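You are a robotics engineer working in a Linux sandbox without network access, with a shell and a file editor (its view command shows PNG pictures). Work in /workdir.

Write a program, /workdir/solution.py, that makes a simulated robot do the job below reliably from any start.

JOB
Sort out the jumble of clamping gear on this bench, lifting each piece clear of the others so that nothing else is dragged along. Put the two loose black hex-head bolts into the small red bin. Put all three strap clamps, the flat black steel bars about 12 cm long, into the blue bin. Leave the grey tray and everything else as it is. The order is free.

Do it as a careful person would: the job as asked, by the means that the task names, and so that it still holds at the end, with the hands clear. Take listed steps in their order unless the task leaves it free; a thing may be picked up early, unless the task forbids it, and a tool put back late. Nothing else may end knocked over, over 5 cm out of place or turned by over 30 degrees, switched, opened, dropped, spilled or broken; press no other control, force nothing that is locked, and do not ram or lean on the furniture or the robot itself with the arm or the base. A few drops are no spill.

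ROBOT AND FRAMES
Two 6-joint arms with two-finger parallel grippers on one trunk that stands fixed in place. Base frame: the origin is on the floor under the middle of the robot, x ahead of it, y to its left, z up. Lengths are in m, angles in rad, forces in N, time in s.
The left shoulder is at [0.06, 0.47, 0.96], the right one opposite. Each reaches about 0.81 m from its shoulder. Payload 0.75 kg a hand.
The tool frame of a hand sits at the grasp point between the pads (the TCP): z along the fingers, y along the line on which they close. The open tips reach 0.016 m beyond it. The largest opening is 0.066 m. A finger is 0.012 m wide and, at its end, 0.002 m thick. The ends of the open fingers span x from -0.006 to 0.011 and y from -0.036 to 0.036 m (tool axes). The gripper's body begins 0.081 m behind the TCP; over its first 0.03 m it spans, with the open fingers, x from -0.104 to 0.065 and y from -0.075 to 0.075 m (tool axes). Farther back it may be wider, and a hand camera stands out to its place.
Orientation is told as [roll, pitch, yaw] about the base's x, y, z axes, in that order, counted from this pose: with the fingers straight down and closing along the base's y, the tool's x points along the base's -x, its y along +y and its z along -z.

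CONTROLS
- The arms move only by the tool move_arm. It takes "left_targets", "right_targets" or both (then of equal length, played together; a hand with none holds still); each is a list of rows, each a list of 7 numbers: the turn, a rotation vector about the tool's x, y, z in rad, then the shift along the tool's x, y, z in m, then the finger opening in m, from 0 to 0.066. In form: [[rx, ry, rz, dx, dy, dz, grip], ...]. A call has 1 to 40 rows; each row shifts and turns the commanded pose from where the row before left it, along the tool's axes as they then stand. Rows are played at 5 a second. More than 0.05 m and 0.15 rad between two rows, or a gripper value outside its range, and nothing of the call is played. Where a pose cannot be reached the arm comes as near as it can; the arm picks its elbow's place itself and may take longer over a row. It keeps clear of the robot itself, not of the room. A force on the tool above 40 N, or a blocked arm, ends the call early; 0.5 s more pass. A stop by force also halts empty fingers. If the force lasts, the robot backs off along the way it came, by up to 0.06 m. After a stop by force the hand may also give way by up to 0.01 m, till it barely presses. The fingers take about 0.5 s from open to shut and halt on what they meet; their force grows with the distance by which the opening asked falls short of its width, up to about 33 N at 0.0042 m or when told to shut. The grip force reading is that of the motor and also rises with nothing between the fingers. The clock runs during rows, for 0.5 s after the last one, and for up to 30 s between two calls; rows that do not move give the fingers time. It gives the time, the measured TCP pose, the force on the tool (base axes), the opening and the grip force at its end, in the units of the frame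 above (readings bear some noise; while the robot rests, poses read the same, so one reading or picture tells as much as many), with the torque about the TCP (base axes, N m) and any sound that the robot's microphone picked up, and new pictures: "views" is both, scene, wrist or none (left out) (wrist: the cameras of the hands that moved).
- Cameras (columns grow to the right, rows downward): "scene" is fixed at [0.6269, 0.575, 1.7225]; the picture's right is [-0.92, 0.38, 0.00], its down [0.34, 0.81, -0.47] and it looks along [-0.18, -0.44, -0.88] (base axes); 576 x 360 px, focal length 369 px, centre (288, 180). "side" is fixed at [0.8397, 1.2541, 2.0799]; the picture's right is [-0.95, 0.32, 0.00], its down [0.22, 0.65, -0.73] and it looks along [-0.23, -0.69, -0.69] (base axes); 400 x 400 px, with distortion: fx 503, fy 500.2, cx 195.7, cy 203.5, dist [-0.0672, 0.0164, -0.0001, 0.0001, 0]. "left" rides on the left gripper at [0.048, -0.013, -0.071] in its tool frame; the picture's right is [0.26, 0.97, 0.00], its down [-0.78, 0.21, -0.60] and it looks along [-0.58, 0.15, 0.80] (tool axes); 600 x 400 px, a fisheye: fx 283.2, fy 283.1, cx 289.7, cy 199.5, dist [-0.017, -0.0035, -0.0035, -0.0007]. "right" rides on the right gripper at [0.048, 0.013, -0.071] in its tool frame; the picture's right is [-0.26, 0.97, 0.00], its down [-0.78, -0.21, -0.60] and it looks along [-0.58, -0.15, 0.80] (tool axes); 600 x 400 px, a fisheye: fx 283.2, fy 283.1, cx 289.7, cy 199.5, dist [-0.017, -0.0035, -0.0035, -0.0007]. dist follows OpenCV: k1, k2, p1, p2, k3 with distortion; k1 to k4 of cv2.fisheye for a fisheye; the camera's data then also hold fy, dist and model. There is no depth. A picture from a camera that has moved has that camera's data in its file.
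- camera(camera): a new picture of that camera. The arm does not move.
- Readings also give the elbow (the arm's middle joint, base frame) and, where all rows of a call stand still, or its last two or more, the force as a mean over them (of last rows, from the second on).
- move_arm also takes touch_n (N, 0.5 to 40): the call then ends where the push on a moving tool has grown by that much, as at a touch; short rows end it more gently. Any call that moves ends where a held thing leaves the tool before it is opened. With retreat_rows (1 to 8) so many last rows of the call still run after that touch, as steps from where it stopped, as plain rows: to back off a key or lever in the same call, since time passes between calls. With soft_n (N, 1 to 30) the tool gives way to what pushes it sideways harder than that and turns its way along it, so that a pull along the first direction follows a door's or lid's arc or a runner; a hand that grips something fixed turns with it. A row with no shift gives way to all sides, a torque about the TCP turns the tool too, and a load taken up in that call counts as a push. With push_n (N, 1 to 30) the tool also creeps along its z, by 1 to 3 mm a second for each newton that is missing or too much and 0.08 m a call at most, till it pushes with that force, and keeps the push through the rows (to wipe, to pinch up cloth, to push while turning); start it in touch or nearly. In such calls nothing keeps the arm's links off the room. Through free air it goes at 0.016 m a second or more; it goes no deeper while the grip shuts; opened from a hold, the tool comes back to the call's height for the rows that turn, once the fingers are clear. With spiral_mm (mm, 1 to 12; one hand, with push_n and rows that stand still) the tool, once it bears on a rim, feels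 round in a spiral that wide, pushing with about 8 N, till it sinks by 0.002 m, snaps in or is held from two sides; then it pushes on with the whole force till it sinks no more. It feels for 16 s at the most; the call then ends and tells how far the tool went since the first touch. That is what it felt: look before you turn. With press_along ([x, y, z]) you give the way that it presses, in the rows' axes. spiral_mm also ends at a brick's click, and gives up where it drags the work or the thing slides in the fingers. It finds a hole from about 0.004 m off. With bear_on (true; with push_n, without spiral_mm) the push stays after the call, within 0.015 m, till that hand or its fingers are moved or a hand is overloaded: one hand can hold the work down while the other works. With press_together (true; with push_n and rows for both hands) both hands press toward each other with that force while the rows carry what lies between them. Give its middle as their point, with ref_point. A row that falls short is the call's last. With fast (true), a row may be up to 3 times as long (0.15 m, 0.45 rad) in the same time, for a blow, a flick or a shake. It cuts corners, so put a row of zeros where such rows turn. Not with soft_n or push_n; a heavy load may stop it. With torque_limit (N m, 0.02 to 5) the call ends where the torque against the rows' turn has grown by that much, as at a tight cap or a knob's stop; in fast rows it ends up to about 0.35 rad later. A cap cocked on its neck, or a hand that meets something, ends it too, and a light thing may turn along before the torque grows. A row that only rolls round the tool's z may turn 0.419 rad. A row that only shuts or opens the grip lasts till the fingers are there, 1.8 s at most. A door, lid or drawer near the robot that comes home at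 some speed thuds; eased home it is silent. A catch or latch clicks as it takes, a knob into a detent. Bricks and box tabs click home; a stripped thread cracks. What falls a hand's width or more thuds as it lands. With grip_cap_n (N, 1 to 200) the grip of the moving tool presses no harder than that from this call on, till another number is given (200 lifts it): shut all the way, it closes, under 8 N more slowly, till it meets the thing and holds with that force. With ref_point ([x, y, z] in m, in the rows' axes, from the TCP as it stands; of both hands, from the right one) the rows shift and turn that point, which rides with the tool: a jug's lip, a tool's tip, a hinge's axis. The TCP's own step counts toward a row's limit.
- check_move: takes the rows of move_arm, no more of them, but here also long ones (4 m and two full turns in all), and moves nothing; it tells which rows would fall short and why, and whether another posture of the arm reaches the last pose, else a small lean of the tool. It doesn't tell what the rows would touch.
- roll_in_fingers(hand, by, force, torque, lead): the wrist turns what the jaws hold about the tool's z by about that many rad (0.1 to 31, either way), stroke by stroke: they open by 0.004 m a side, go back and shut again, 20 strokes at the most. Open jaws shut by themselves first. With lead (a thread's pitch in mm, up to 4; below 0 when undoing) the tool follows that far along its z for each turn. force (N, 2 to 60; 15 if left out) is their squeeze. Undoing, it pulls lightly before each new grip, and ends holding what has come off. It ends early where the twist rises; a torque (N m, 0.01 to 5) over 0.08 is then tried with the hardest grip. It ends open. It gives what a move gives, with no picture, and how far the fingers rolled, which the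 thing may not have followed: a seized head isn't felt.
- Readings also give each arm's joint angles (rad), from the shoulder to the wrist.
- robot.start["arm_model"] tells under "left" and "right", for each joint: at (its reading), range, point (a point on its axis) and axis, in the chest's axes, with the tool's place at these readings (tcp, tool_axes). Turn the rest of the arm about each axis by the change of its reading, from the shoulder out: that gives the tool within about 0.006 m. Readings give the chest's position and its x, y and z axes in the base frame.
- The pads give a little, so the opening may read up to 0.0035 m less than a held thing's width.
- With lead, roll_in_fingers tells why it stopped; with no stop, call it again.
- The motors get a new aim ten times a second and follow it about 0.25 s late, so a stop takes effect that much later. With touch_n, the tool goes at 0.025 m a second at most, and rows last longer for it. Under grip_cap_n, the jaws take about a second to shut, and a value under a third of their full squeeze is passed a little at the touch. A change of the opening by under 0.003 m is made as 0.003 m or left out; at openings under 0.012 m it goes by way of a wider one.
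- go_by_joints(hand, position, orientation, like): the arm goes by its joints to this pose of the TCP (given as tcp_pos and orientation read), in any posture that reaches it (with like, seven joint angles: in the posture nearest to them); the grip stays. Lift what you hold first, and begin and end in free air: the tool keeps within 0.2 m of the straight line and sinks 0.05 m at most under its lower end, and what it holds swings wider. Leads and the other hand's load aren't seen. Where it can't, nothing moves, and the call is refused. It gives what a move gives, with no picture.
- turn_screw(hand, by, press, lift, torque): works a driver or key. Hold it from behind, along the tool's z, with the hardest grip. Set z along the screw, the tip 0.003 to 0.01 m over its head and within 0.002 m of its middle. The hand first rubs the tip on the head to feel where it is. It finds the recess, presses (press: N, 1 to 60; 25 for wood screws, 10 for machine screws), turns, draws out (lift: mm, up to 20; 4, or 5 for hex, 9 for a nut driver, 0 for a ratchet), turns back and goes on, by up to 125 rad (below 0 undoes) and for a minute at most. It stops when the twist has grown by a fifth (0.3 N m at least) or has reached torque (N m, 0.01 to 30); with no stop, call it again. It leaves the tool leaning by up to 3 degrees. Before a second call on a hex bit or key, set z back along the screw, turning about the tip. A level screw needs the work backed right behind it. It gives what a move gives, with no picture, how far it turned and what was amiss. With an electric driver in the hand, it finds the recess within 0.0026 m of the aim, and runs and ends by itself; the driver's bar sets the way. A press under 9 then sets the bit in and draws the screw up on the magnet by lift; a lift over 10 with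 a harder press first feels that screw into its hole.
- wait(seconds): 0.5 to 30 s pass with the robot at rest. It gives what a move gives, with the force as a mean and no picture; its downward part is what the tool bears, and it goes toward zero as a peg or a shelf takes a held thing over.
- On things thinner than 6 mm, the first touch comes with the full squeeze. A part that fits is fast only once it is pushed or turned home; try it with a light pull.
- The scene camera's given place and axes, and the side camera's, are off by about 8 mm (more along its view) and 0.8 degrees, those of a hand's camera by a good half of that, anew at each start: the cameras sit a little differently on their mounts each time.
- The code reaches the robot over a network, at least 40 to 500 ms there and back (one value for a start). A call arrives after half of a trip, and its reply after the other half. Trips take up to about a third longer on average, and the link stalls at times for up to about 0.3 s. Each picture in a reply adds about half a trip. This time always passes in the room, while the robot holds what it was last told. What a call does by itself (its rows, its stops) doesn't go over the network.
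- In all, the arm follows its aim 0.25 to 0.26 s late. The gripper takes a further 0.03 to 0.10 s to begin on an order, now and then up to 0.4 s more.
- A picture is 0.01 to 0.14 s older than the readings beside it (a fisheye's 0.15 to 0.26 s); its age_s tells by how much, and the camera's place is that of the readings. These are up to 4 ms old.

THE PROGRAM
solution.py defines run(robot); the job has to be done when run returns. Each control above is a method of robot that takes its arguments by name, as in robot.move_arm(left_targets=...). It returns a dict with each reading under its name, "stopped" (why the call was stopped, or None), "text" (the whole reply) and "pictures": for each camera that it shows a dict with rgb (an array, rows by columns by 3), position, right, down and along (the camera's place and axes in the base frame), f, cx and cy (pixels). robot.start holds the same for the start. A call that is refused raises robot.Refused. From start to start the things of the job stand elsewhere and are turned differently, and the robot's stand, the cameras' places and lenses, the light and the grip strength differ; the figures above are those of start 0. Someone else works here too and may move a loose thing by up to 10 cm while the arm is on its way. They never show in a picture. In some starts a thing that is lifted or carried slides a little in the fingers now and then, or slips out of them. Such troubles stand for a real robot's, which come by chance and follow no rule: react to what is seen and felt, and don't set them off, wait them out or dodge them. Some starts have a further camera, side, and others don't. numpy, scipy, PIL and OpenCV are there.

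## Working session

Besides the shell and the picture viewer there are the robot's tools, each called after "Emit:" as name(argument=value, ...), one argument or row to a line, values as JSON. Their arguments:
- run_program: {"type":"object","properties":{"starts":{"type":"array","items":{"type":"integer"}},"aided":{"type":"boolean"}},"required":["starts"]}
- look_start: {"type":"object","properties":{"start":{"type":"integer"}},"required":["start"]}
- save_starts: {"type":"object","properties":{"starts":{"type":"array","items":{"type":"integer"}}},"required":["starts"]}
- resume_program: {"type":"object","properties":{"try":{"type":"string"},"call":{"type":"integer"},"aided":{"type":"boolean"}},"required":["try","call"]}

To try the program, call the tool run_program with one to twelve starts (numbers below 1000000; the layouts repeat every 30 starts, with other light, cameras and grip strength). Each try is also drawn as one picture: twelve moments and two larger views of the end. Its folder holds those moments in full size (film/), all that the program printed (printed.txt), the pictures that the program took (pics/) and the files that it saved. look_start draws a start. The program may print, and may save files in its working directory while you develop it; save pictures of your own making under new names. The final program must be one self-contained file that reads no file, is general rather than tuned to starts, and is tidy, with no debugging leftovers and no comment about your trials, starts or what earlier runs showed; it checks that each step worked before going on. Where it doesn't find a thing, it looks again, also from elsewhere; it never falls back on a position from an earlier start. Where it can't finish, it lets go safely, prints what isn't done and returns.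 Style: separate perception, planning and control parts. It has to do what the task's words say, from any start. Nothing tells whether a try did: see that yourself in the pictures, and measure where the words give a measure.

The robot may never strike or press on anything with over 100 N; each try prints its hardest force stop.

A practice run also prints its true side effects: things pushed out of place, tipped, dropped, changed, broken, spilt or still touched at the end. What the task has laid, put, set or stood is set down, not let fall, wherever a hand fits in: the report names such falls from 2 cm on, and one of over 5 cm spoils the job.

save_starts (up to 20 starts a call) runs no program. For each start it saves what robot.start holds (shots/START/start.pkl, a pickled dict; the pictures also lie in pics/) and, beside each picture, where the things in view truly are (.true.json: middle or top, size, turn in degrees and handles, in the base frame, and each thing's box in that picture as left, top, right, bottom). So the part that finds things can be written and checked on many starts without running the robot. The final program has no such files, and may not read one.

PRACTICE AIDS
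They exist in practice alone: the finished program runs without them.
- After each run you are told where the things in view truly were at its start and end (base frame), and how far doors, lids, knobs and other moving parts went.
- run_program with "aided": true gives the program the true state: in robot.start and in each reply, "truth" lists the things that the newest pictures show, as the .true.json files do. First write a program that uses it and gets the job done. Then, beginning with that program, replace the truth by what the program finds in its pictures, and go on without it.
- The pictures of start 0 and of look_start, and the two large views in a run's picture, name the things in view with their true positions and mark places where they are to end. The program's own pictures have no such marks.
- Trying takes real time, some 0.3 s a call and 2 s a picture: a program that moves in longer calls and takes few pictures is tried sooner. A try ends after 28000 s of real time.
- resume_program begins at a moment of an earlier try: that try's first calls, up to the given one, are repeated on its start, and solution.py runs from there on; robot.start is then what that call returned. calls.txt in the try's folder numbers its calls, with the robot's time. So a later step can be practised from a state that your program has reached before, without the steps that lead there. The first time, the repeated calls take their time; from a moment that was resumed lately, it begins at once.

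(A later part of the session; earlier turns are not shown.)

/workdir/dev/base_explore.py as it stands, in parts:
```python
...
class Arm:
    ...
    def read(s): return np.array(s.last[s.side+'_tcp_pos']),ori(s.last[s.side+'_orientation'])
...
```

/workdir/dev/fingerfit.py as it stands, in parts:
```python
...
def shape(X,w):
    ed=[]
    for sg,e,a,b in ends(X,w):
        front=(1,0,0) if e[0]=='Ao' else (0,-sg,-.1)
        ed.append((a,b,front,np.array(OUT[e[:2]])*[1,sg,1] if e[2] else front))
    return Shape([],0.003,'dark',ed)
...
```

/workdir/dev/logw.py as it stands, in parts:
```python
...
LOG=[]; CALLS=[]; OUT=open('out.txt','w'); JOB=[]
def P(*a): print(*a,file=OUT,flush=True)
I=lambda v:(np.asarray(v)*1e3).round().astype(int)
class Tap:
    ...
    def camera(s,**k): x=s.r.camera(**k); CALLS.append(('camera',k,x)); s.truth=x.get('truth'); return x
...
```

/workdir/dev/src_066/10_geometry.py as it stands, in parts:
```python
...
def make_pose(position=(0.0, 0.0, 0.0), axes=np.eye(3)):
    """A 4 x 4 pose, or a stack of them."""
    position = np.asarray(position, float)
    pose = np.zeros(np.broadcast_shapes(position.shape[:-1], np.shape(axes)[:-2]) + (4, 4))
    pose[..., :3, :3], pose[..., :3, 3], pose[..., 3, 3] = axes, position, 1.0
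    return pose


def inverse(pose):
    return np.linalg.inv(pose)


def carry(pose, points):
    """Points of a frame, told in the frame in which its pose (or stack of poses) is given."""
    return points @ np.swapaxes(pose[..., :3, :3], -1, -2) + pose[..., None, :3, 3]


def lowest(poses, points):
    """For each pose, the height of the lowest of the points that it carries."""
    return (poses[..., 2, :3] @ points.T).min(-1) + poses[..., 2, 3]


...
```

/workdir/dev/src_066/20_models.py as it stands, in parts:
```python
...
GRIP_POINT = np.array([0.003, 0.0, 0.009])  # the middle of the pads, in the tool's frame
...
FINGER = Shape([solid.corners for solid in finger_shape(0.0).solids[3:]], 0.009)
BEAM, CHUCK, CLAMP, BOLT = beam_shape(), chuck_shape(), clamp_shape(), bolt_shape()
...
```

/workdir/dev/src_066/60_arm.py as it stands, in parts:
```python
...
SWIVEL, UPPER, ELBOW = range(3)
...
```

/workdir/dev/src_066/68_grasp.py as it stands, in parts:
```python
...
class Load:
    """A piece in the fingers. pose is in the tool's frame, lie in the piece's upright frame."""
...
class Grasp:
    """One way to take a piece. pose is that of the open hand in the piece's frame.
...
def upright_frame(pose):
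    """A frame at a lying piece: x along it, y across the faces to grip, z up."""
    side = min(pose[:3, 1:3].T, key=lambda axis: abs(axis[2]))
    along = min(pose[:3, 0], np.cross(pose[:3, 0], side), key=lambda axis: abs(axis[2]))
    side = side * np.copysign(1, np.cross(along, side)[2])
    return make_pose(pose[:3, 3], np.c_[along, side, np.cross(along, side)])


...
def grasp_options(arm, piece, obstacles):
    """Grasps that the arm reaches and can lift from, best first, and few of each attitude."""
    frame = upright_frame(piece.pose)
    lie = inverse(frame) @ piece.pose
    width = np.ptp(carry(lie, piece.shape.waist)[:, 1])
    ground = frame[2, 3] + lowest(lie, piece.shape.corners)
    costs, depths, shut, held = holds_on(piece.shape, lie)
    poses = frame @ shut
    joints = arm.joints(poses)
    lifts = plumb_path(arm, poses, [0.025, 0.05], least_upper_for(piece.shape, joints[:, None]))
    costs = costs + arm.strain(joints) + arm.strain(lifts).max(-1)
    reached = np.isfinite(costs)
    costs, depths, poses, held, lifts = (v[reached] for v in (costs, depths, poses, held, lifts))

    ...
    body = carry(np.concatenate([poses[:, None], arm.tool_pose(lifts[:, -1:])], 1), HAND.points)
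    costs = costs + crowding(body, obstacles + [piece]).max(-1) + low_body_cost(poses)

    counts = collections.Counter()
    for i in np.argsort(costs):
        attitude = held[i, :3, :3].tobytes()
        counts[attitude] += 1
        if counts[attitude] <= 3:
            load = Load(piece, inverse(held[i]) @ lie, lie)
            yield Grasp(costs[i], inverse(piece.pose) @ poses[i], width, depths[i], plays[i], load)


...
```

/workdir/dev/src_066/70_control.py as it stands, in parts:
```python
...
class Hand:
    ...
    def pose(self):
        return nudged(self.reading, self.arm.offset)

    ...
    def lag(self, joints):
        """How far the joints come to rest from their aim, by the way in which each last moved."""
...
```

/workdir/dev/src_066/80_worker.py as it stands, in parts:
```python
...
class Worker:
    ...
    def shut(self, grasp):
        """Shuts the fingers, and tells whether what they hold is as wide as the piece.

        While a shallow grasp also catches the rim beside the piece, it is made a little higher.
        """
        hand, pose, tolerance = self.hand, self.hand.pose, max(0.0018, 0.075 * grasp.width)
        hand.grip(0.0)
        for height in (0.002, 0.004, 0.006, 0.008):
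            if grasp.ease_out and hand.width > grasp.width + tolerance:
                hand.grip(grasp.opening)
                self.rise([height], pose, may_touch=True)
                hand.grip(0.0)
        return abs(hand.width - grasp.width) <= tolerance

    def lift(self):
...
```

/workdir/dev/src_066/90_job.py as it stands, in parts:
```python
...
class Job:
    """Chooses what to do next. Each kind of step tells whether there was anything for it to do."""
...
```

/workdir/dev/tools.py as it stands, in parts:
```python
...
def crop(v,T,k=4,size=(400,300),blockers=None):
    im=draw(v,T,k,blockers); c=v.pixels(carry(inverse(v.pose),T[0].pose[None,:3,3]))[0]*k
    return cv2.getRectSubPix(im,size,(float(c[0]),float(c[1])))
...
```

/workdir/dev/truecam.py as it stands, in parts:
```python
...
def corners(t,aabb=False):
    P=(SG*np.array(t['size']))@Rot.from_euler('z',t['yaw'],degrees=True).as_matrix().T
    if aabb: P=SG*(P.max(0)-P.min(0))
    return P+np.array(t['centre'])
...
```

View /workdir/runs/066_start303/film.png

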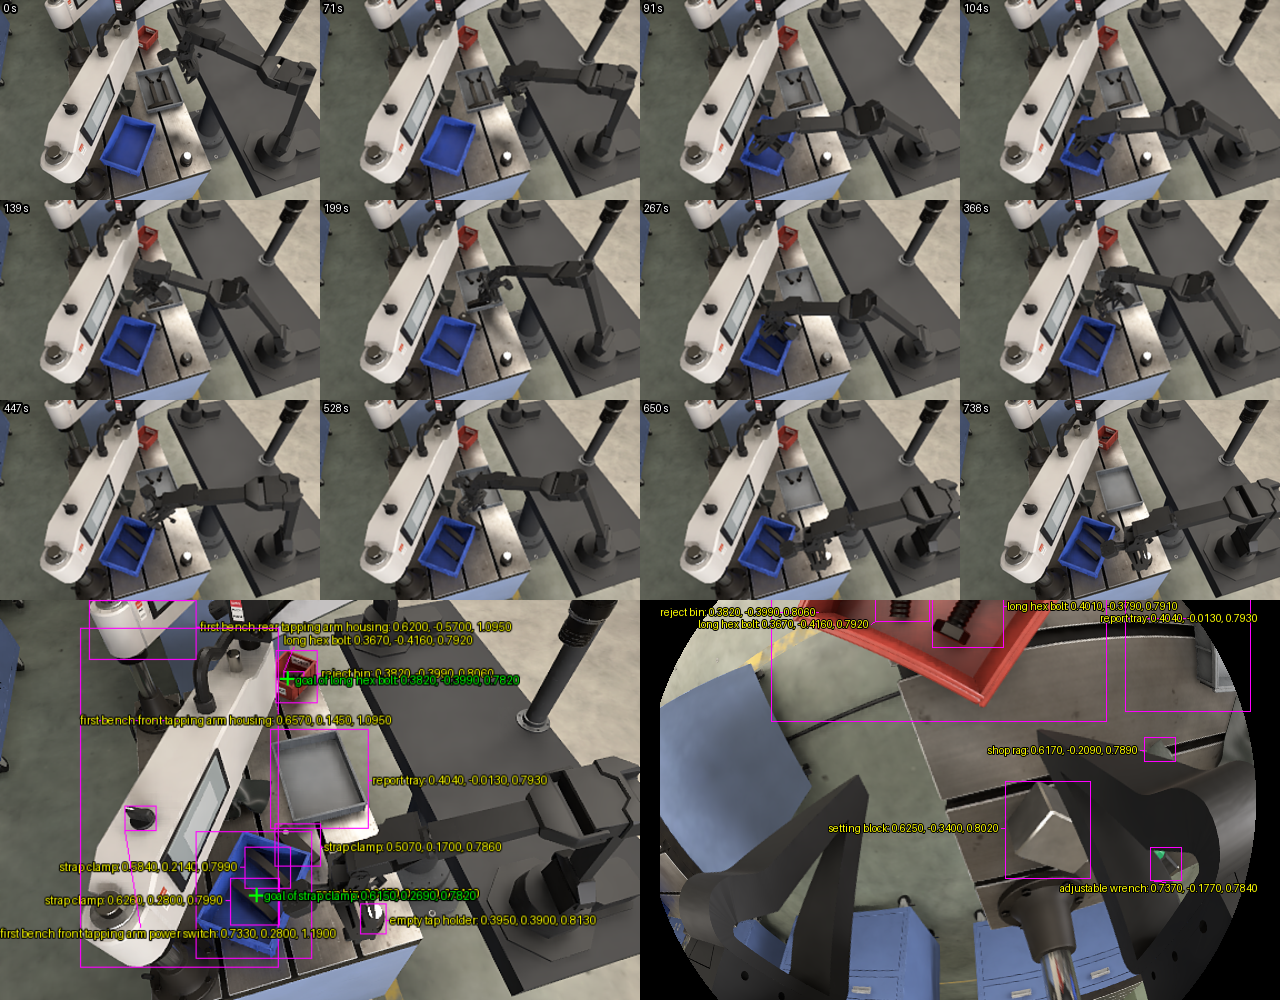

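```bash
cd /workdir && python3 - <<'E'
from PIL import Image, ImageDraw
import json, numpy as np
ns='074 078 081 083 096 101 107 110 115 121 124 130 136 144 157 170 177 184 190 192'.split()
W=Image.new('RGB',(1800,1200))
for i,n in enumerate(ns):
    im=Image.open(f'runs/066_start303/pics/{n}_left.png').convert('RGB').crop((70,0,520,375)).resize((360,300))
    d=ImageDraw.Draw(im); d.text((4,4),n,fill='yellow')
    W.paste(im,(360*(i%5),300*(i//5)))
W.resize((1500,1000)).save('/tmp/w303.png')
E
sed -n '58,175p' runs/066_start303/calls.txt | awk '{printf "%s:%s%s ",$1,$2,($4=="camera"?"C":"")}'
```

```text
58:242.4 59:242.5C 60:244.9 61:246.3 62:248.7 63:248.8C 64:253.3 65:253.3C 66:259.5 67:259.6C 68:263.6 69:265.0 70:266.2 71:267.1 72:268.1 73:269.3 74:270.5 75:271.4 76:272.8 77:275.0 78:276.4 79:276.4C 80:308.2 81:308.3C 82:311.6 83:311.6C 84:314.1 85:315.4 86:316.8 87:319.2 88:323.0 89:323.1C 90:328.2 91:328.2C 92:365.6 93:365.7C 94:368.7 95:368.8C 96:371.2 97:372.6 98:374.0 99:376.4 100:380.4 101:380.4C 102:385.4 103:385.5C 104:424.1 105:427.5 106:427.5C 107:430.9 108:431.0C 109:433.2 110:434.6 111:435.8 112:438.0 113:442.3 114:442.4C 115:447.2 116:447.3C 117:484.7 118:484.8C 119:487.7 120:487.7C 121:490.2 122:491.6 123:492.9 124:495.1 125:498.9 126:499.0C 127:504.0 128:504.0C 129:528.2 130:528.3C 131:530.8 132:530.8C 133:533.3 134:534.7 135:535.9 136:537.9 137:543.2 138:543.3C 139:548.2 140:548.3C 141:570.1 142:570.2C 143:572.8 144:572.9C 145:575.5 146:576.8 147:578.7 148:580.1 149:581.9 150:590.3 151:590.4C 152:595.2 153:595.3C 154:617.4 155:617.4C 156:621.1 157:621.2C 158:623.6 159:625.0 160:626.2 161:628.6 162:632.4 163:632.5C 164:637.5 165:637.5C 166:650.3 167:657.8 168:657.8C 169:660.9 170:660.9C 171:663.8 172:665.2 173:667.6 174:667.7C 175:674.5 
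```

View /tmp/w303.png

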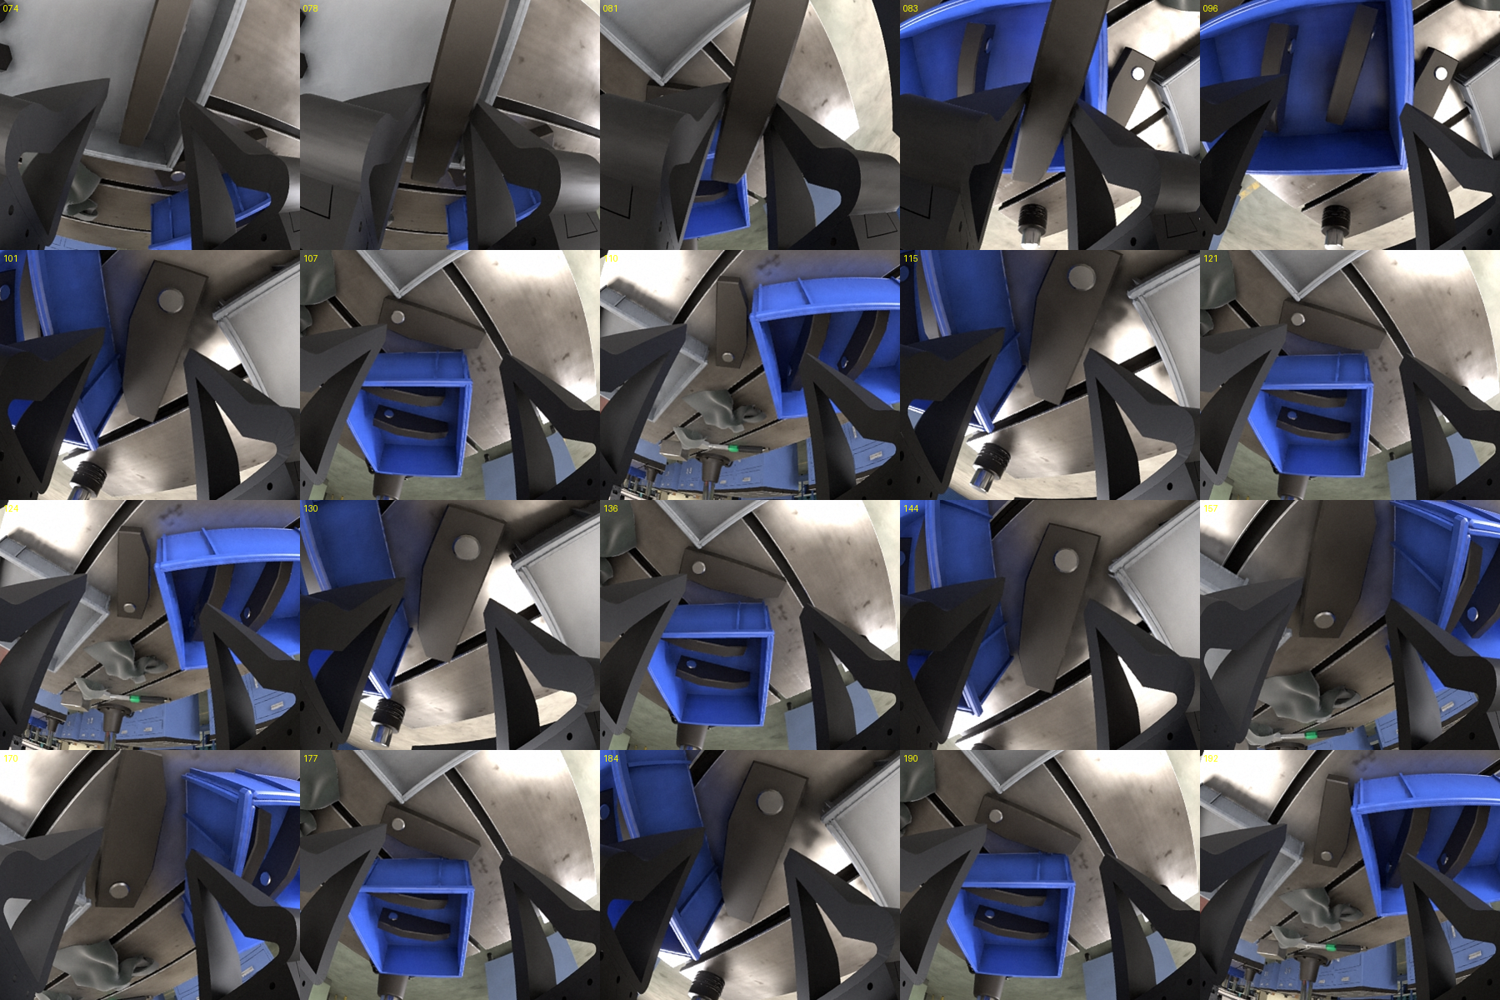

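```bash
cd /workdir && cat > solution.py <<'E'
import numpy as np
def show(r,tag):
    print(tag,*[f"{k[5:]}={np.round(r[k],4).tolist()}" for k in ("left_tcp_pos","left_orientation","left_gripper_width","left_grasp_force","left_contact_force","left_joint angles") if k in r], r.get("stopped"))
def run(robot):
    show(robot.start,"start")
    r=robot.camera(camera="left")
    print([t for t in r.get("truth",[]) if "clamp" in str(t.get("name",t))])
    r=robot.wait(seconds=1); show(r,"wait")
E
grep -n -B2 -A22 "^CLAMP" src/20_models.py | head -70; sed -n 1,60p src/68_grasp.py
```

```text
# --------------------------------------------------------------------------------------
# Planning: grasps
# --------------------------------------------------------------------------------------

TIP_BEYOND_GRIP = 0.007
FIRM_DEPTH = 0.013  # how far the fingers have to reach down a piece to carry it
TIGHT, TOO_TIGHT = 9.0, 20.0  # costs from which a grasp is put off, or not tried at all
PLAYS = np.array([0.004, 0.006, 0.009, 0.012])  # gaps between an open finger and the piece


class Load:
    """A piece in the fingers. pose is in the tool's frame, lie in the piece's upright frame."""

    def __init__(self, piece, pose, lie):
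        self.piece, self.shape, self.pose, self.lie = piece, piece.shape, pose, lie


class Grasp:
    """One way to take a piece. pose is that of the open hand in the piece's frame.

    A shallow grasp beside a wall serves only to ease the piece out, along the tool's y.
    """

    def __init__(self, cost, shut_pose, width, depth, plays, load):
        self.cost, self.width, self.depth, self.load = cost, width, depth, load
        self.ease_out = (depth < FIRM_DEPTH) * np.sign(plays[0] - plays[1]) * 0.017
        plays = np.minimum(plays, plays.min() + 0.004)
        self.pose = shut_pose @ make_pose((0, (plays[0] - plays[1]) / 2, 0))
        self.opening = width + plays.sum()


def from_the_top(pieces):
    """The pieces in groups: those that lean on something, then the clamps, then the bolts."""
    def depth(piece):
        lies_flat = piece.pose[2, 3] < settled(piece.shape, piece.pose)[2, 3] + 0.008
        return lies_flat, not piece.shape.heavy

    return [list(group) for _, group in itertools.groupby(sorted(pieces, key=depth), depth)]


def upright_frame(pose):
    """A frame at a lying piece: x along it, y across the faces to grip, z up."""
    side = min(pose[:3, 1:3].T, key=lambda axis: abs(axis[2]))
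    along = min(pose[:3, 0], np.cross(pose[:3, 0], side), key=lambda axis: abs(axis[2]))
    side = side * np.copysign(1, np.cross(along, side)[2])
    return make_pose(pose[:3, 3], np.c_[along, side, np.cross(along, side)])


def holds_on(shape, lie):
    """All ways to hold a piece, in its upright frame.

    Gives their costs and depths, the tool's poses as the fingers shut, and its poses once the
    piece has come square to them.
    """
    waist = carry(lie, shape.waist)
    top, bottom = waist[:, 2].max(), lowest(lie, shape.corners) + 0.0025
    deepest = max(top - 0.021, bottom)
    tips, stations, steep = [deepest], [0], 0.4
    if shape.heavy:
        stations, steep = (-0.015, 0, 0.015), 0.24  # a flat face tips under a sideways lean
```

Emit:
resume_program(
  try="066_start303",
  call=85,
  aided=true,
)

```text
start 303: the program ran to its end; ended at 317 s after 2 calls; force stops 0; side effects: strap is still touched; strap was dropped, not set down; strap clamp was let fall 14 cm into its place; picture: runs/067_start303/film.png
truly, at the start (base frame, m): long hex bolt middle [0.375, -0.085, 0.791], turned -120.0 degrees; reject bin middle [0.382, -0.399, 0.806], turned 134.0 degrees; long hex bolt middle [0.438, -0.08, 0.791], turned -70.0 degrees; strap clamp middle [0.424, 0.097, 0.799], turned 180.0 degrees; parts bin middle [0.609, 0.264, 0.812], turned -34.0 degrees; strap clamp middle [0.375, 0.024, 0.799], turned -90.0 degrees; strap clamp middle [0.438, 0.024, 0.799], turned -90.0 degrees; first bench front tapping arm lower bar middle [0.293, 0.0, 1.335], turned to -0.0 degrees (shut 9.0, open -56.0); first bench front tapping arm elbow middle [0.509, -0.105, 1.24], turned to -0.0 degrees (shut -64.0, open 236.0); first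 bench front tapping arm gas spring rod middle [0.454, -0.016, 1.283], turned to -0.0 degrees (shut -80.0, open 80.0); report tray middle [0.405, -0.01, 0.793], turned -90.0 degrees; first bench front tapping arm housing middle [0.657, 0.145, 1.095], turned to 0.0 degrees (shut -110.0, open 110.0); first bench front tapping arm gas spring middle [0.363, 0.029, 1.385], slid to -0.0 (shut -0.12, open 0.12); empty tap holder middle [0.395, 0.39, 0.813], turned 180.0 degrees; first bench front tapping arm upper bar middle [0.297, -0.001, 1.431], turned to -0.0 degrees (shut -61.0, open 14.0); shop rag middle [0.617, -0.001, 0.787], its own corners [[0.665, 0.032, 0.777], [0.585, -0.011, 0.777], [0.52, -0.04, 0.777], [0.692, -0.05, 0.777]], 49% lying open
truly, at the end (base frame, m): long hex bolt middle [0.375, -0.086, 0.791], turned -120.0 degrees; reject bin middle [0.382, -0.399, 0.806], turned 134.0 degrees; long hex bolt middle [0.438, -0.081, 0.791], turned -70.0 degrees; strap clamp middle [0.579, 0.208, 0.799], turned -55.0 degrees; parts bin middle [0.608, 0.262, 0.812], turned -35.0 degrees; strap clamp middle [0.498, 0.168, 0.786], turned -56.0 degrees; strap clamp middle [0.62, 0.275, 0.799], turned -54.0 degrees; shop rag middle [0.617, -0.001, 0.787], its own corners [[0.665, 0.032, 0.777], [0.585, -0.011, 0.777], [0.52, -0.04, 0.777], [0.692, -0.05, 0.777]], 49% lying open; report tray middle [0.405, -0.011, 0.793], turned -90.0 degrees; setting block middle [0.625, -0.34, 0.802], turned -132.0 degrees; empty tap holder middle [0.395, 0.39, 0.813], turned 180.0 degrees; first bench rear tapping arm housing middle [0.62, -0.57, 1.095], turned to 0.0 degrees (shut -110.0, open 110.0); shop rag middle [0.617, -0.209, 0.789], its own corners [[0.656, -0.14,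 0.787], [0.57, -0.193, 0.777], [0.645, -0.281, 0.777], [0.561, -0.198, 0.777]], 40% lying open; first bench front tapping arm housing middle [0.657, 0.145, 1.095], turned to 0.0 degrees (shut -110.0, open 110.0); first bench rear tapping arm power switch middle [0.717, -0.45, 1.19], turned to 0.0 degrees (shut 0.0, open 90.0); adjustable wrench middle [0.737, -0.177, 0.784], turned -140.0 degrees
truly, parts that move: first bench front tapping arm lower bar turns from 9 (shut) to -56 (open) degrees: -0 at the start, -0 to -0 on the way, -0 at the end; first bench front tapping arm elbow turns from -64 (shut) to 236 (open) degrees: -0 at the start, -0 to -0 on the way, -0 at the end; first bench front tapping arm gas spring rod turns from -80 (shut) to 80 (open) degrees: -0 at the start, -0 to -0 on the way, -0 at the end; first bench front tapping arm housing turns from -110 (shut) to 110 (open) degrees: 0 at the start, 0 to 0 on the way, 0 at the end; first bench front tapping arm gas spring slides from -120 (shut) to 120 (open) mm: -0 at the start, -0 to -0 on the way, -0 at the end; first bench front tapping arm upper bar turns from -61 (shut) to 14 (open) degrees: -0 at the start, -0 to -0 on the way, -0 at the end; first bench rear tapping arm housing turns from -110 (shut) to 110 (open) degrees: 0 at the start, 0 to 0 on the way, 0 at the end; first bench rear tapping arm power switch turns from 0 (shut) to 90 (open) degrees: 0 at the start, 0 to 0 on the way, 0 at the end
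start tcp_pos=[0.5028, 0.1554, 0.7981] orientation=[-0.197, 0.028, 2.206] gripper_width=0.0429 grasp_force=25.4 contact_force=[6.1, -5.8, 8.6] joint angles=[0.684, 0.803, 0.0, 1.222, -0.213, 1.049, 2.993] None
[{'name': 'strap clamp', 'centre': [0.579, 0.208, 0.799], 'size': [0.124, 0.02, 0.04], 'yaw': -55.0, 'tilt': 0, 'foot_top_z': [0.779, 0.819]}, {'name': 'strap clamp', 'centre': [0.498, 0.168, 0.786], 'size': [0.124, 0.02, 0.04], 'yaw': -56.0, 'tilt': 90, 'foot_top_z': [0.776, 0.796]}, {'name': 'strap clamp', 'centre': [0.62, 0.275, 0.799], 'size': [0.124, 0.02, 0.04], 'yaw': -54.0, 'tilt': 0, 'foot_top_z': [0.779, 0.819]}]
wait tcp_pos=[0.5028, 0.1554, 0.7981] orientation=[-0.197, 0.028, 2.206] gripper_width=0.0429 grasp_force=24.6 contact_force=[5.6, -4.4, 7.1] joint angles=[0.686, 0.803, 0.0, 1.222, -0.213, 1.049, 2.993] None
```

```bash
cd /workdir && cp solution.py dev/probe.py; grep -n -i -A16 "def clamp\|def strap" src/20_models.py | head -50; grep -n "CLAMP\|waist" src/20_models.py; cd dev; export OMP_NUM_THREADS=1; python3 - <<'E'
from tools import *
for lie in CLAMP.lies:
    p=make_pose((0,0,0))@lie; f=upright_frame(p); l=inverse(f)@p
    w=carry(l,CLAMP.waist); print(np.round(np.ptp(w,axis=0),4), np.round(w[:,2].max(),4), np.round(lowest(l,CLAMP.corners),4))
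print(np.round(np.unique(CLAMP.corners[:,[0,2]],axis=0),4).tolist())
print(np.round(FINGER.corners,4).tolist(), GRIP_POINT)
E
python3 - <<'E'
from PIL import Image
import glob
f=sorted(glob.glob('/workdir/runs/067_start303/pics/*left.png')); print(f)
a=Image.open(f[-1]).convert('RGB').crop((100,0,500,400)).resize((700,700),Image.LANCZOS)
b=Image.open('/workdir/runs/066_start303/pics/101_left.png').convert('RGB').crop((100,0,500,400)).resize((700,700),Image.LANCZOS)
W=Image.new('RGB',(1400,700)); W.paste(b,(0,0)); W.paste(a,(700,0)); W.point(lambda v:255*(v/255)**.7).save('/tmp/g303.png')
E
```

```text
97:def clamp_shape():
98-    """A strap clamp standing on its straight edge, nose along x, about its centre of mass."""
99-    profile = np.array([(-0.062, 0.0), (0.062, 0.0), (0.062, 0.0222), (0.0335, 0.0338),
100-                        (-0.0195, 0.0396), (-0.062, 0.034)]) - (-0.0025, 0.0175)
101-    attitudes = about(0, np.array([0.0, 0.5, -0.5]) * np.pi)
102-    shape = piece_shape([prism(profile, (-0.0095, 0.0095))], 0.005, attitudes)
103-    shape.core = box(np.linspace(-0.05, 0.055, 4), [0.0], (-0.009, 0.006))
104-    shape.waist, shape.heavy = box([0.0], (-0.01, 0.01), (-0.0175, 0.0203)), True
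105-    return shape
106-
107-
108-def bolt_shape():
109-    """A hex-head bolt pointing along x, about its centre of mass."""
110-    head = [(x, y, z) for x in (-0.023, -0.013) for y, z in ring(0.0134, 6)]
111-    shank = [(x, y, z) for x in (-0.0135, 0.037) for y, z in ring(0.0075, 10)]
112-    shape = piece_shape([head, shank], 0.004, about(1, np.array([0.08, -np.pi / 2])))
113-    shape.core = np.vstack([box(np.linspace(-0.008, 0.032, 4), [0], [0]),
89:    """A loose steel piece. Its waist is the part that the fingers take."""
104:    shape.waist, shape.heavy = box([0.0], (-0.01, 0.01), (-0.0175, 0.0203)), True
115:    shape.waist, shape.heavy = box((-0.027, 0.037), (-0.0075, 0.0075), (-0.005, 0.005)), False
156:BEAM, CHUCK, CLAMP, BOLT = beam_shape(), chuck_shape(), clamp_shape(), bolt_shape()
[0.    0.02  0.038] 0.0203 -0.0175
[0.    0.038 0.02 ] 0.01 -0.0095
[0.    0.038 0.02 ] 0.01 -0.0095
[[-0.0595, -0.0175], [-0.0595, 0.0165], [-0.017, 0.0221], [0.036, 0.0163], [0.0645, -0.0175], [0.0645, 0.0047]]
[[0.0083, 0.0001, 0.0157], [-0.0012, -0.0003, 0.0148], [0.0078, 0.0016, 0.0171], [0.0184, 0.0061, -0.0386], [0.019, 0.0248, -0.038], [-0.0245, 0.0062, -0.0499], [-0.024, 0.028, -0.05], [0.019, 0.006, -0.039], [0.019, 0.031, -0.039], [0.027, 0.006, -0.047], [0.027, 0.031, -0.047], [0.028, 0.006, -0.055], [0.028, 0.031, -0.055], [0.024, 0.006, -0.062], [0.024, 0.031, -0.062], [-0.028, 0.006, -0.062], [-0.028, 0.031, -0.062], [-0.026, 0.006, -0.05], [-0.026, 0.031, -0.05], [-0.028, 0.007, -0.062], [-0.028, 0.007, -0.09], [-0.028, 0.04, -0.062], [-0.028, 0.04, -0.09], [0.023, 0.007, -0.062], [0.023, 0.007, -0.09], [0.023, 0.04, -0.062], [0.023, 0.04, -0.09]] [0.003 0.    0.009]
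['/workdir/runs/067_start303/pics/105_left.png']
```

View /tmp/g303.png

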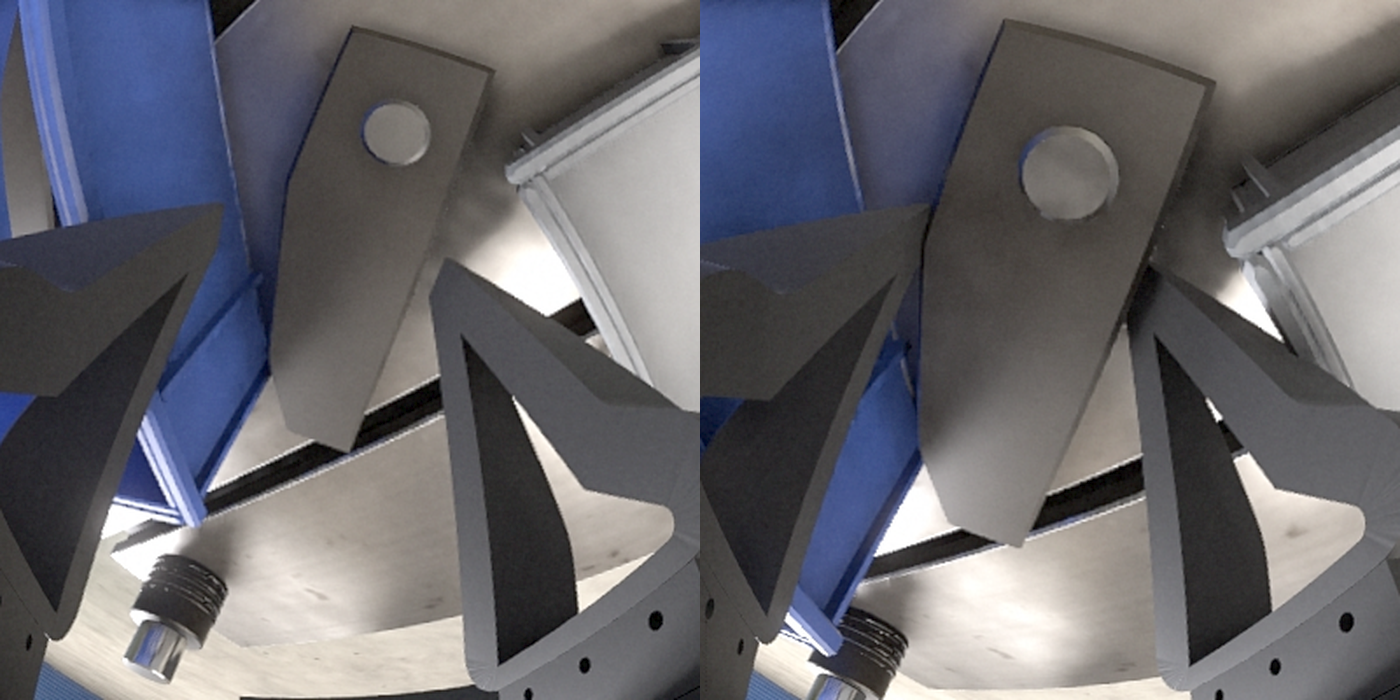

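```bash
cd /workdir; cat dev/build.sh; cat dev/logw.py | head -60; ls dev/exp14* ; grep -n "def find_fixtures" -A32 src/50_scene.py
```

```text
#!/bin/bash
# build.sh OUT [extra files]
cd /workdir; out=$1; shift
python3 - "$out" "$@" <<'P'
import sys,glob
parts=[open(f).read().strip('\n') for f in sorted(glob.glob('src/*.py'))+sys.argv[2:]]
open(sys.argv[1],'w').write('\n\n\n'.join(parts)+'\n')
P
import pickle,time,traceback
LOG=[]; CALLS=[]; OUT=open('out.txt','w'); JOB=[]
def P(*a): print(*a,file=OUT,flush=True)
I=lambda v:(np.asarray(v)*1e3).round().astype(int)
class Tap:
    def __init__(s,r): s.r=r; s.start=r.start; s.Refused=r.Refused; CALLS.append(('start',None,r.start)); s.truth=r.start.get('truth')
    def camera(s,**k): x=s.r.camera(**k); CALLS.append(('camera',k,x)); s.truth=x.get('truth'); return x
    def move_arm(s,**k): x=s.r.move_arm(**k); CALLS.append(('move',k,x)); return x
_f=Hand.follow
def follow(s,path,pace=BRISK,may_touch=False):
    q0=s.joints
    try: m=_f(s,path,pace,may_touch)
    except Setback as e: P('  STOP',len(CALLS)-1,e,s.joints.round(2),'dq',I(path[-1]-q0)); raise
    P('   ',s.side[0],'c%d t%.0f'%(len(CALLS)-1,s.t),'q',I(s.joints[:3]),'e',I(s.joints-path[-1]),'mm',I(m),'F',s.F,'w',s.width); return m
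Hand.follow=follow
_t=Hand.take_readings
def tr(s,r): _t(s,r); s.F=round(np.linalg.norm(r[s.side+'_contact_force'])); s.t=r['t']
Hand.take_readings=tr
def short(sc,t): return (t.name[:4] if t in sc.fixtures else t.name[0]+str(sc.pieces.index(t)))
def where(p): return '%s %d'%(I(p[:3,3]),np.degrees(np.arctan2(p[1,0],p[0,0])))+('' if p[2,2]>.99 else ' z%s'%p[2,:3].round(2))
_l=Worker.look
def look(s):
    h=s.hand; sc=s.scene; before=h.load and h.load.pose; t0=time.time(); prior=[t.pose for t in sc.fixtures+sc.pieces]; cov=sc.estimate.covariance.copy(); off=s.camera.offset; last=s.camera.reading
    _l(s); v=s.camera.view
    P('  look',len(LOG),'c%d'%(len(CALLS)-1),I(h.pose[:3,3]),I(s.arm.offset),' '.join('%s:%.2f'%(short(sc,t),x) for t in sc.known() for x in [sc.support(t,v)] if x<1),'%.1fs'%(time.time()-t0))
    LOG.append(dict(call=len(CALLS)-1,pose=h.pose,mount=s.camera.mount,width=h.width,reading=h.reading,side=h.side,load=h.load and (h.load.piece.name,h.load.pose),load0=before,things=[(t.name,t.pose) for t in sc.known()],prior=prior,cov=cov,off=off,last=last))
Worker.look=look
def wrap(cls,name,show):
    f=getattr(cls,name)
    def g(s,*a,**k):
        m=show(s,*a,**k)
        if m is not None: P(name.upper(),m)
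        try: return f(s,*a,**k)
        except Setback as e:
            if cls is Job: P('SETBACK',e)
            raise
    setattr(cls,name,g)
for n in ('survey','unload','seek','pick','recover','withdraw'): wrap(Job,n,lambda s,*a:None)
wrap(Scene,'lose',lambda s,t:short(s,t))
wrap(Scene,'place',lambda s,t,p:None if getattr(s,'quiet',0) else short(s,t)+' '+where(p))
wrap(Worker,'take',lambda s,p,g:'%s %s cost %.1f %s lean %s'%(short(s.scene,p),where(p.pose),g.cost,I([g.opening,g.depth,g.ease_out]),(p.pose@g.pose)[2,:2].round(2)))
wrap(Worker,'deliver',lambda s,g:g.container.name)
wrap(Worker,'face',lambda s,sp,e:I(sp.mean(0)))
_fp=Scene.follow_push
def fp(s,c,cam,u):
    p=c.pose; a=s.support(c,cam.view); r=_fp(s,c,cam,u)
    if r is not u: P('PUSHED',c.name,I((c.pose-p)[:2,3]),'%.2f -> %.2f'%(a,s.support(c,cam.view)))
    return r
Scene.follow_push=fp
_ff=Scene.find_fixtures
def ff(s):
    s.quiet=1; t0=time.time(); _ff(s); s.quiet=0; P('FIXTURES',[t.pose is not None and where(t.pose) for t in s.fixtures],'%.0fs'%(time.time()-t0))
Scene.find_fixtures=ff
_c=Search.candidates
def cand(s,spots,*a,**k):
    f=_c(s,spots,*a,**k)
    if not getattr(JOB[0].scene,'quiet',0): P('      cand',len(s.views),'; '.join('%.2f %s'%(a,where(p)) for a,p in f[:4]))
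    return f
Search.candidates=cand
_pc=plan_carry
dev/exp14.py
171:    def find_fixtures(self):
172-        """Looks for the missing large things in the newest views of all cameras."""
173-        saved, self.recent = self.estimate.saved(), [camera.view for camera in self.cameras]
174-        missing = [thing for thing in self.fixtures if thing.pose is None]
175-        for thing in missing:
176-            if thing in self.containers:
177-                thing.pose = self.vote(thing.shape)
178-                self.register_afresh(saved, missing)
179-        for thing in [thing for thing in missing if thing.pose is None] + missing:
180-            unfound = thing.pose is None
181-            centre, half = (WORK_AREA, WORK_HALF) if unfound else (thing.pose, (0.1, 0.1))
182-            search = Search(self.recent, thing.shape, centre[:3, 3], self.known(thing))
183-            found = search.candidates(spots_around(centre, half, thing.shape.step))
184-            found.append((0.38 if unfound else search.judge(thing.pose)[0], thing.pose))
185-            thing.pose = max(found, key=lambda candidate: candidate[0])[1]
186-        self.register_afresh(saved, missing)
187-        self.recent = []
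188-
189-    def vote(self, shape):
190-        """The pose on which views agree best, although their cameras are not yet set right."""
191-        spots = spots_around(WORK_AREA, WORK_HALF, shape.step)
192-        loose = [self.estimate.doubt(camera)[3, 3] > 0.02 ** 2 for camera in self.cameras]
193-        searches = [Search([camera.view], shape, WORK_AREA[:3, 3], self.known())
194-                    for camera in self.cameras]
195-        lists = [search.candidates(spots, tilting) for search, tilting in zip(searches, loose)]
196-
197-        def alike(a, b):
198-            twist = twist_between(a, b)
199-            return np.linalg.norm(twist[:3]) < 0.06 and (twist[5] + 0.25) % np.pi < 0.5
200-
201-        def votes(pose):
202-            return sum(max((score ** 4 for score, other in found if alike(pose, other)), default=0)
203-                       for found in lists)
```

```bash
cd /workdir && sed -n 60,90p dev/logw.py; echo ----; cat dev/exp13.py; echo ----; cat dev/exp14.py
```

```text
_pc=plan_carry
def plan_carry(arm,start,load,*a,**k):
    r=_pc(arm,start,load,*a,**k)
    if JOB[0].active.hand.load: P('      carry',k.get('duck'),r and '%.1f to %s'%(r[0],where(arm.tool_pose(r[2][-1])@load.pose)))
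    return r
def run(robot):
    t0=time.time()
    try: JOB.append(Job(Tap(robot))); (main(JOB[0]) if 'main' in globals() else JOB[0].run())
    except Exception as e: P(traceback.format_exc()); print(traceback.format_exc()[-300:])
    finally: P('END %.0fs real %.0fs cpu'%(time.time()-t0,time.process_time())); pickle.dump((LOG,CALLS),open('log.pkl','wb'))
----

def run(robot):
    st=dict(pickle.load(open('/workdir/shots/23/start.pkl','rb'))); st.update({k:v for k,v in robot.start.items() if k.startswith('left')})
    class R:
        start=st; Refused=robot.Refused; camera=staticmethod(robot.camera); move_arm=staticmethod(robot.move_arm)
    h=Hand(R(),'left'); h.arm.offset=np.array([2,2,-2,-69,35,45])*1e-3; h.opening=.032
    h.heading[[UPPER,ELBOW]]=1; h.aim=h.joints-h.lag(h.joints)
    w=Worker(h,None,None)
    class G: width=.0198; opening=.032; ease_out=.017
    def T(): P([(t['name'][:6],t['centre']) for t in robot.camera(camera='left')['truth'] if 'tray' in t['name'] or 'strap' in t['name']])
    g=h.grip
    def grip(o): g(o); P('    grip',o,h.width,I(h.pose[:3,3]))
    h.grip=grip
    P(w.shut(G)); T()
    pose=shifted(h.pose,.017*unit(h.pose[:3,1]*(1,1,0))); w.rise([.008],h.pose); w.rise([.008],pose); T()
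----
def main(job):
    """leave the wall clamp to the last, topple it at 45 degrees with the right arm, then let the job go on"""
    sc=job.scene; job.find_fixtures(); und=job.undone
    def hidden():
        L=[c for c in sc.clamps if c.pose is not None and lies_in(c,sc.tray)]
        return [p for p in und() if not (L and p is max(L,key=lambda c:c.pose[1,3]))]
    steps=[job.recover,job.unfold,job.survey,job.unload,lambda:job.seek(False),lambda:job.pick(job.straight_to_bin),lambda:job.seek(True)]
    job.undone=hidden; job.repeat(steps,60); job.undone=und; P('=== SETUP')
    for _ in range(4):
        if job.active.hand.load: break
        job.repeat([job.recover,lambda:job.seek(False),lambda:job.pick(job.straight_to_bin)],1)
    w=job.active; h=w.hand; c=h.load.piece
    best=None
    for yaw,roll,dy in itertools.product((np.pi/4,5*np.pi/4),(.62,-.62),(-.02,0,.02)):
        p=make_pose(sc.tray.pose[:3,3]+(-.01,dy,0),about(2,yaw)@about(0,roll))@h.load.lie
        p=shifted(p,(BENCH_TOP+.007-lowest(p,CLAMP.corners))*UP)@inverse(h.load.pose)
        way=plumb_path(w.arm,p,np.linspace(.06,0,4),h.joints[UPPER]); cost=w.arm.strain(way).max()+crowding(w.arm.swept(way,hand_points(.04,h.load)),sc.obstacles()).max()+20*dy
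        if cost<30:
            rc,route=plan_route(w.arm,h.joints,way[0],h.width,sc.obstacles(),h.load)
            if best is None or cost+rc<best[0]: best=cost+rc,way,route
    P('topple cost',best[0]); way=best[1]; h.follow(best[2]); w.way_out=way[::-1]; h.follow(way[1:],GENTLE,True)
    c.last_seen=h.pose@h.load.pose; h.load=None; h.grip(.06); w.get_clear(); P('=== GO ON'); job.picks.clear()
    job.repeat(steps+[job.relay],60); job.repeat([job.recover,job.unload,job.withdraw],18); print('undone',len(job.undone()))
```

```bash
cd /workdir && export OMP_NUM_THREADS=1 && python3 - <<'E'
def sub(f,a,b):
    s=open(f).read(); assert s.count(a)==1,(f,a); open(f,'w').write(s.replace(a,b))
g='src/68_grasp.py'
sub(g,'''    A shallow grasp beside a wall serves only to ease the piece out, along the tool's y.
    """

    def __init__(self, cost, shut_pose, width, depth, plays, load):
        self.cost, self.width, self.depth, self.load = cost, width, depth, load
''','''    A shallow grasp beside a wall serves only to ease the piece out, along the tool's y.
    skew is how much wider a piece that lies too flat to tip is to fingers that lean sideways.
    """

    def __init__(self, cost, shut_pose, width, skew, depth, plays, load):
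        self.cost, self.width, self.skew, self.depth, self.load = cost, width, skew, depth, load
''')
sub(g,'''    width = np.ptp(carry(lie, piece.shape.waist)[:, 1])
''','''    _, width, height = np.ptp(carry(lie, piece.shape.waist), axis=0)
''')
sub(g,'''            load = Load(piece, inverse(held[i]) @ lie, lie)
            yield Grasp(costs[i], inverse(piece.pose) @ poses[i], width, depths[i], plays[i], load)
''','''            load, pose = Load(piece, inverse(held[i]) @ lie, lie), inverse(piece.pose) @ poses[i]
            skew = height * abs(poses[i, 2, 1]) * (piece.shape.heavy and width > height)
            yield Grasp(costs[i], pose, width, skew, depths[i], plays[i], load)
''')
sub('src/80_worker.py','''        return abs(hand.width - grasp.width) <= tolerance
''','''        return -tolerance <= hand.width - grasp.width <= tolerance + grasp.skew
''')
E
cat > dev/exp15.py <<'E'
def run(robot):
    """the Job, begun in the middle of a resumed try; the pieces' places are hinted"""
    st=dict(pickle.load(open('/workdir/shots/3/start.pkl','rb'))); st['pictures']={}
    for c in ('scene','side','right','left'):
        r=robot.camera(camera=c); st['pictures'][c]=r['pictures'][c]
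    st.update({k:v for k,v in r.items() if k.startswith(('left','right'))})
    class R:
        start=st; Refused=robot.Refused; camera=staticmethod(robot.camera); move_arm=staticmethod(robot.move_arm)
    job=Job(Tap(R())); JOB.append(job); sc=job.scene; h=job.workers[0].hand
    h.heading[[UPPER,ELBOW]]=-1; h.aim=h.joints-h.lag(h.joints)
    g=h.grip
    def grip(o): g(o); P('    grip',round(o,4),h.width,I(h.pose[:3,3]))
    h.grip=grip
    for c,p in zip(sc.clamps,[(.579,.208,.8),(.62,.275,.8),(.5,.168,.79)]): c.last_seen=make_pose(p)
    und=job.undone; job.undone=lambda:[p for p in und() if p.shape.heavy]; sc.pieces=sc.clamps+[]
    try: job.run()
    except Exception: P(traceback.format_exc())
    finally: pickle.dump((LOG,CALLS),open('log.pkl','wb'))
E
ls shots/3/start.pkl; grep -n "self.pieces\b" src/50_scene.py | head; dev/build.sh solution.py dev/logw.py dev/exp15.py
```

```text
shots/3/start.pkl
107:        self.fixtures, self.pieces = [self.beam] + self.containers, self.clamps + self.bolts
108:        self.cameras, self.recent, self.never_seen = cameras, [], self.pieces
109:        self.estimate = Estimate(cameras + self.fixtures + self.pieces)
114:        return [t for t in self.fixtures + self.pieces if t.pose is not None and t is not but]
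119:                  for piece in self.pieces if piece.pose is None]
131:                          for piece in self.pieces if lies_in(piece, thing)}
221:            doubted += [piece for piece in self.pieces if any(lies_in(piece, t) for t in doubted)]
240:        for thing in [piece for piece in self.pieces if lies_in(piece, container)] + [container]:
265:        least_share, most_distance = (0.45, 0.28) if thing in self.pieces else (0.25, 0.45)
330:            for _ in self.pieces:
```

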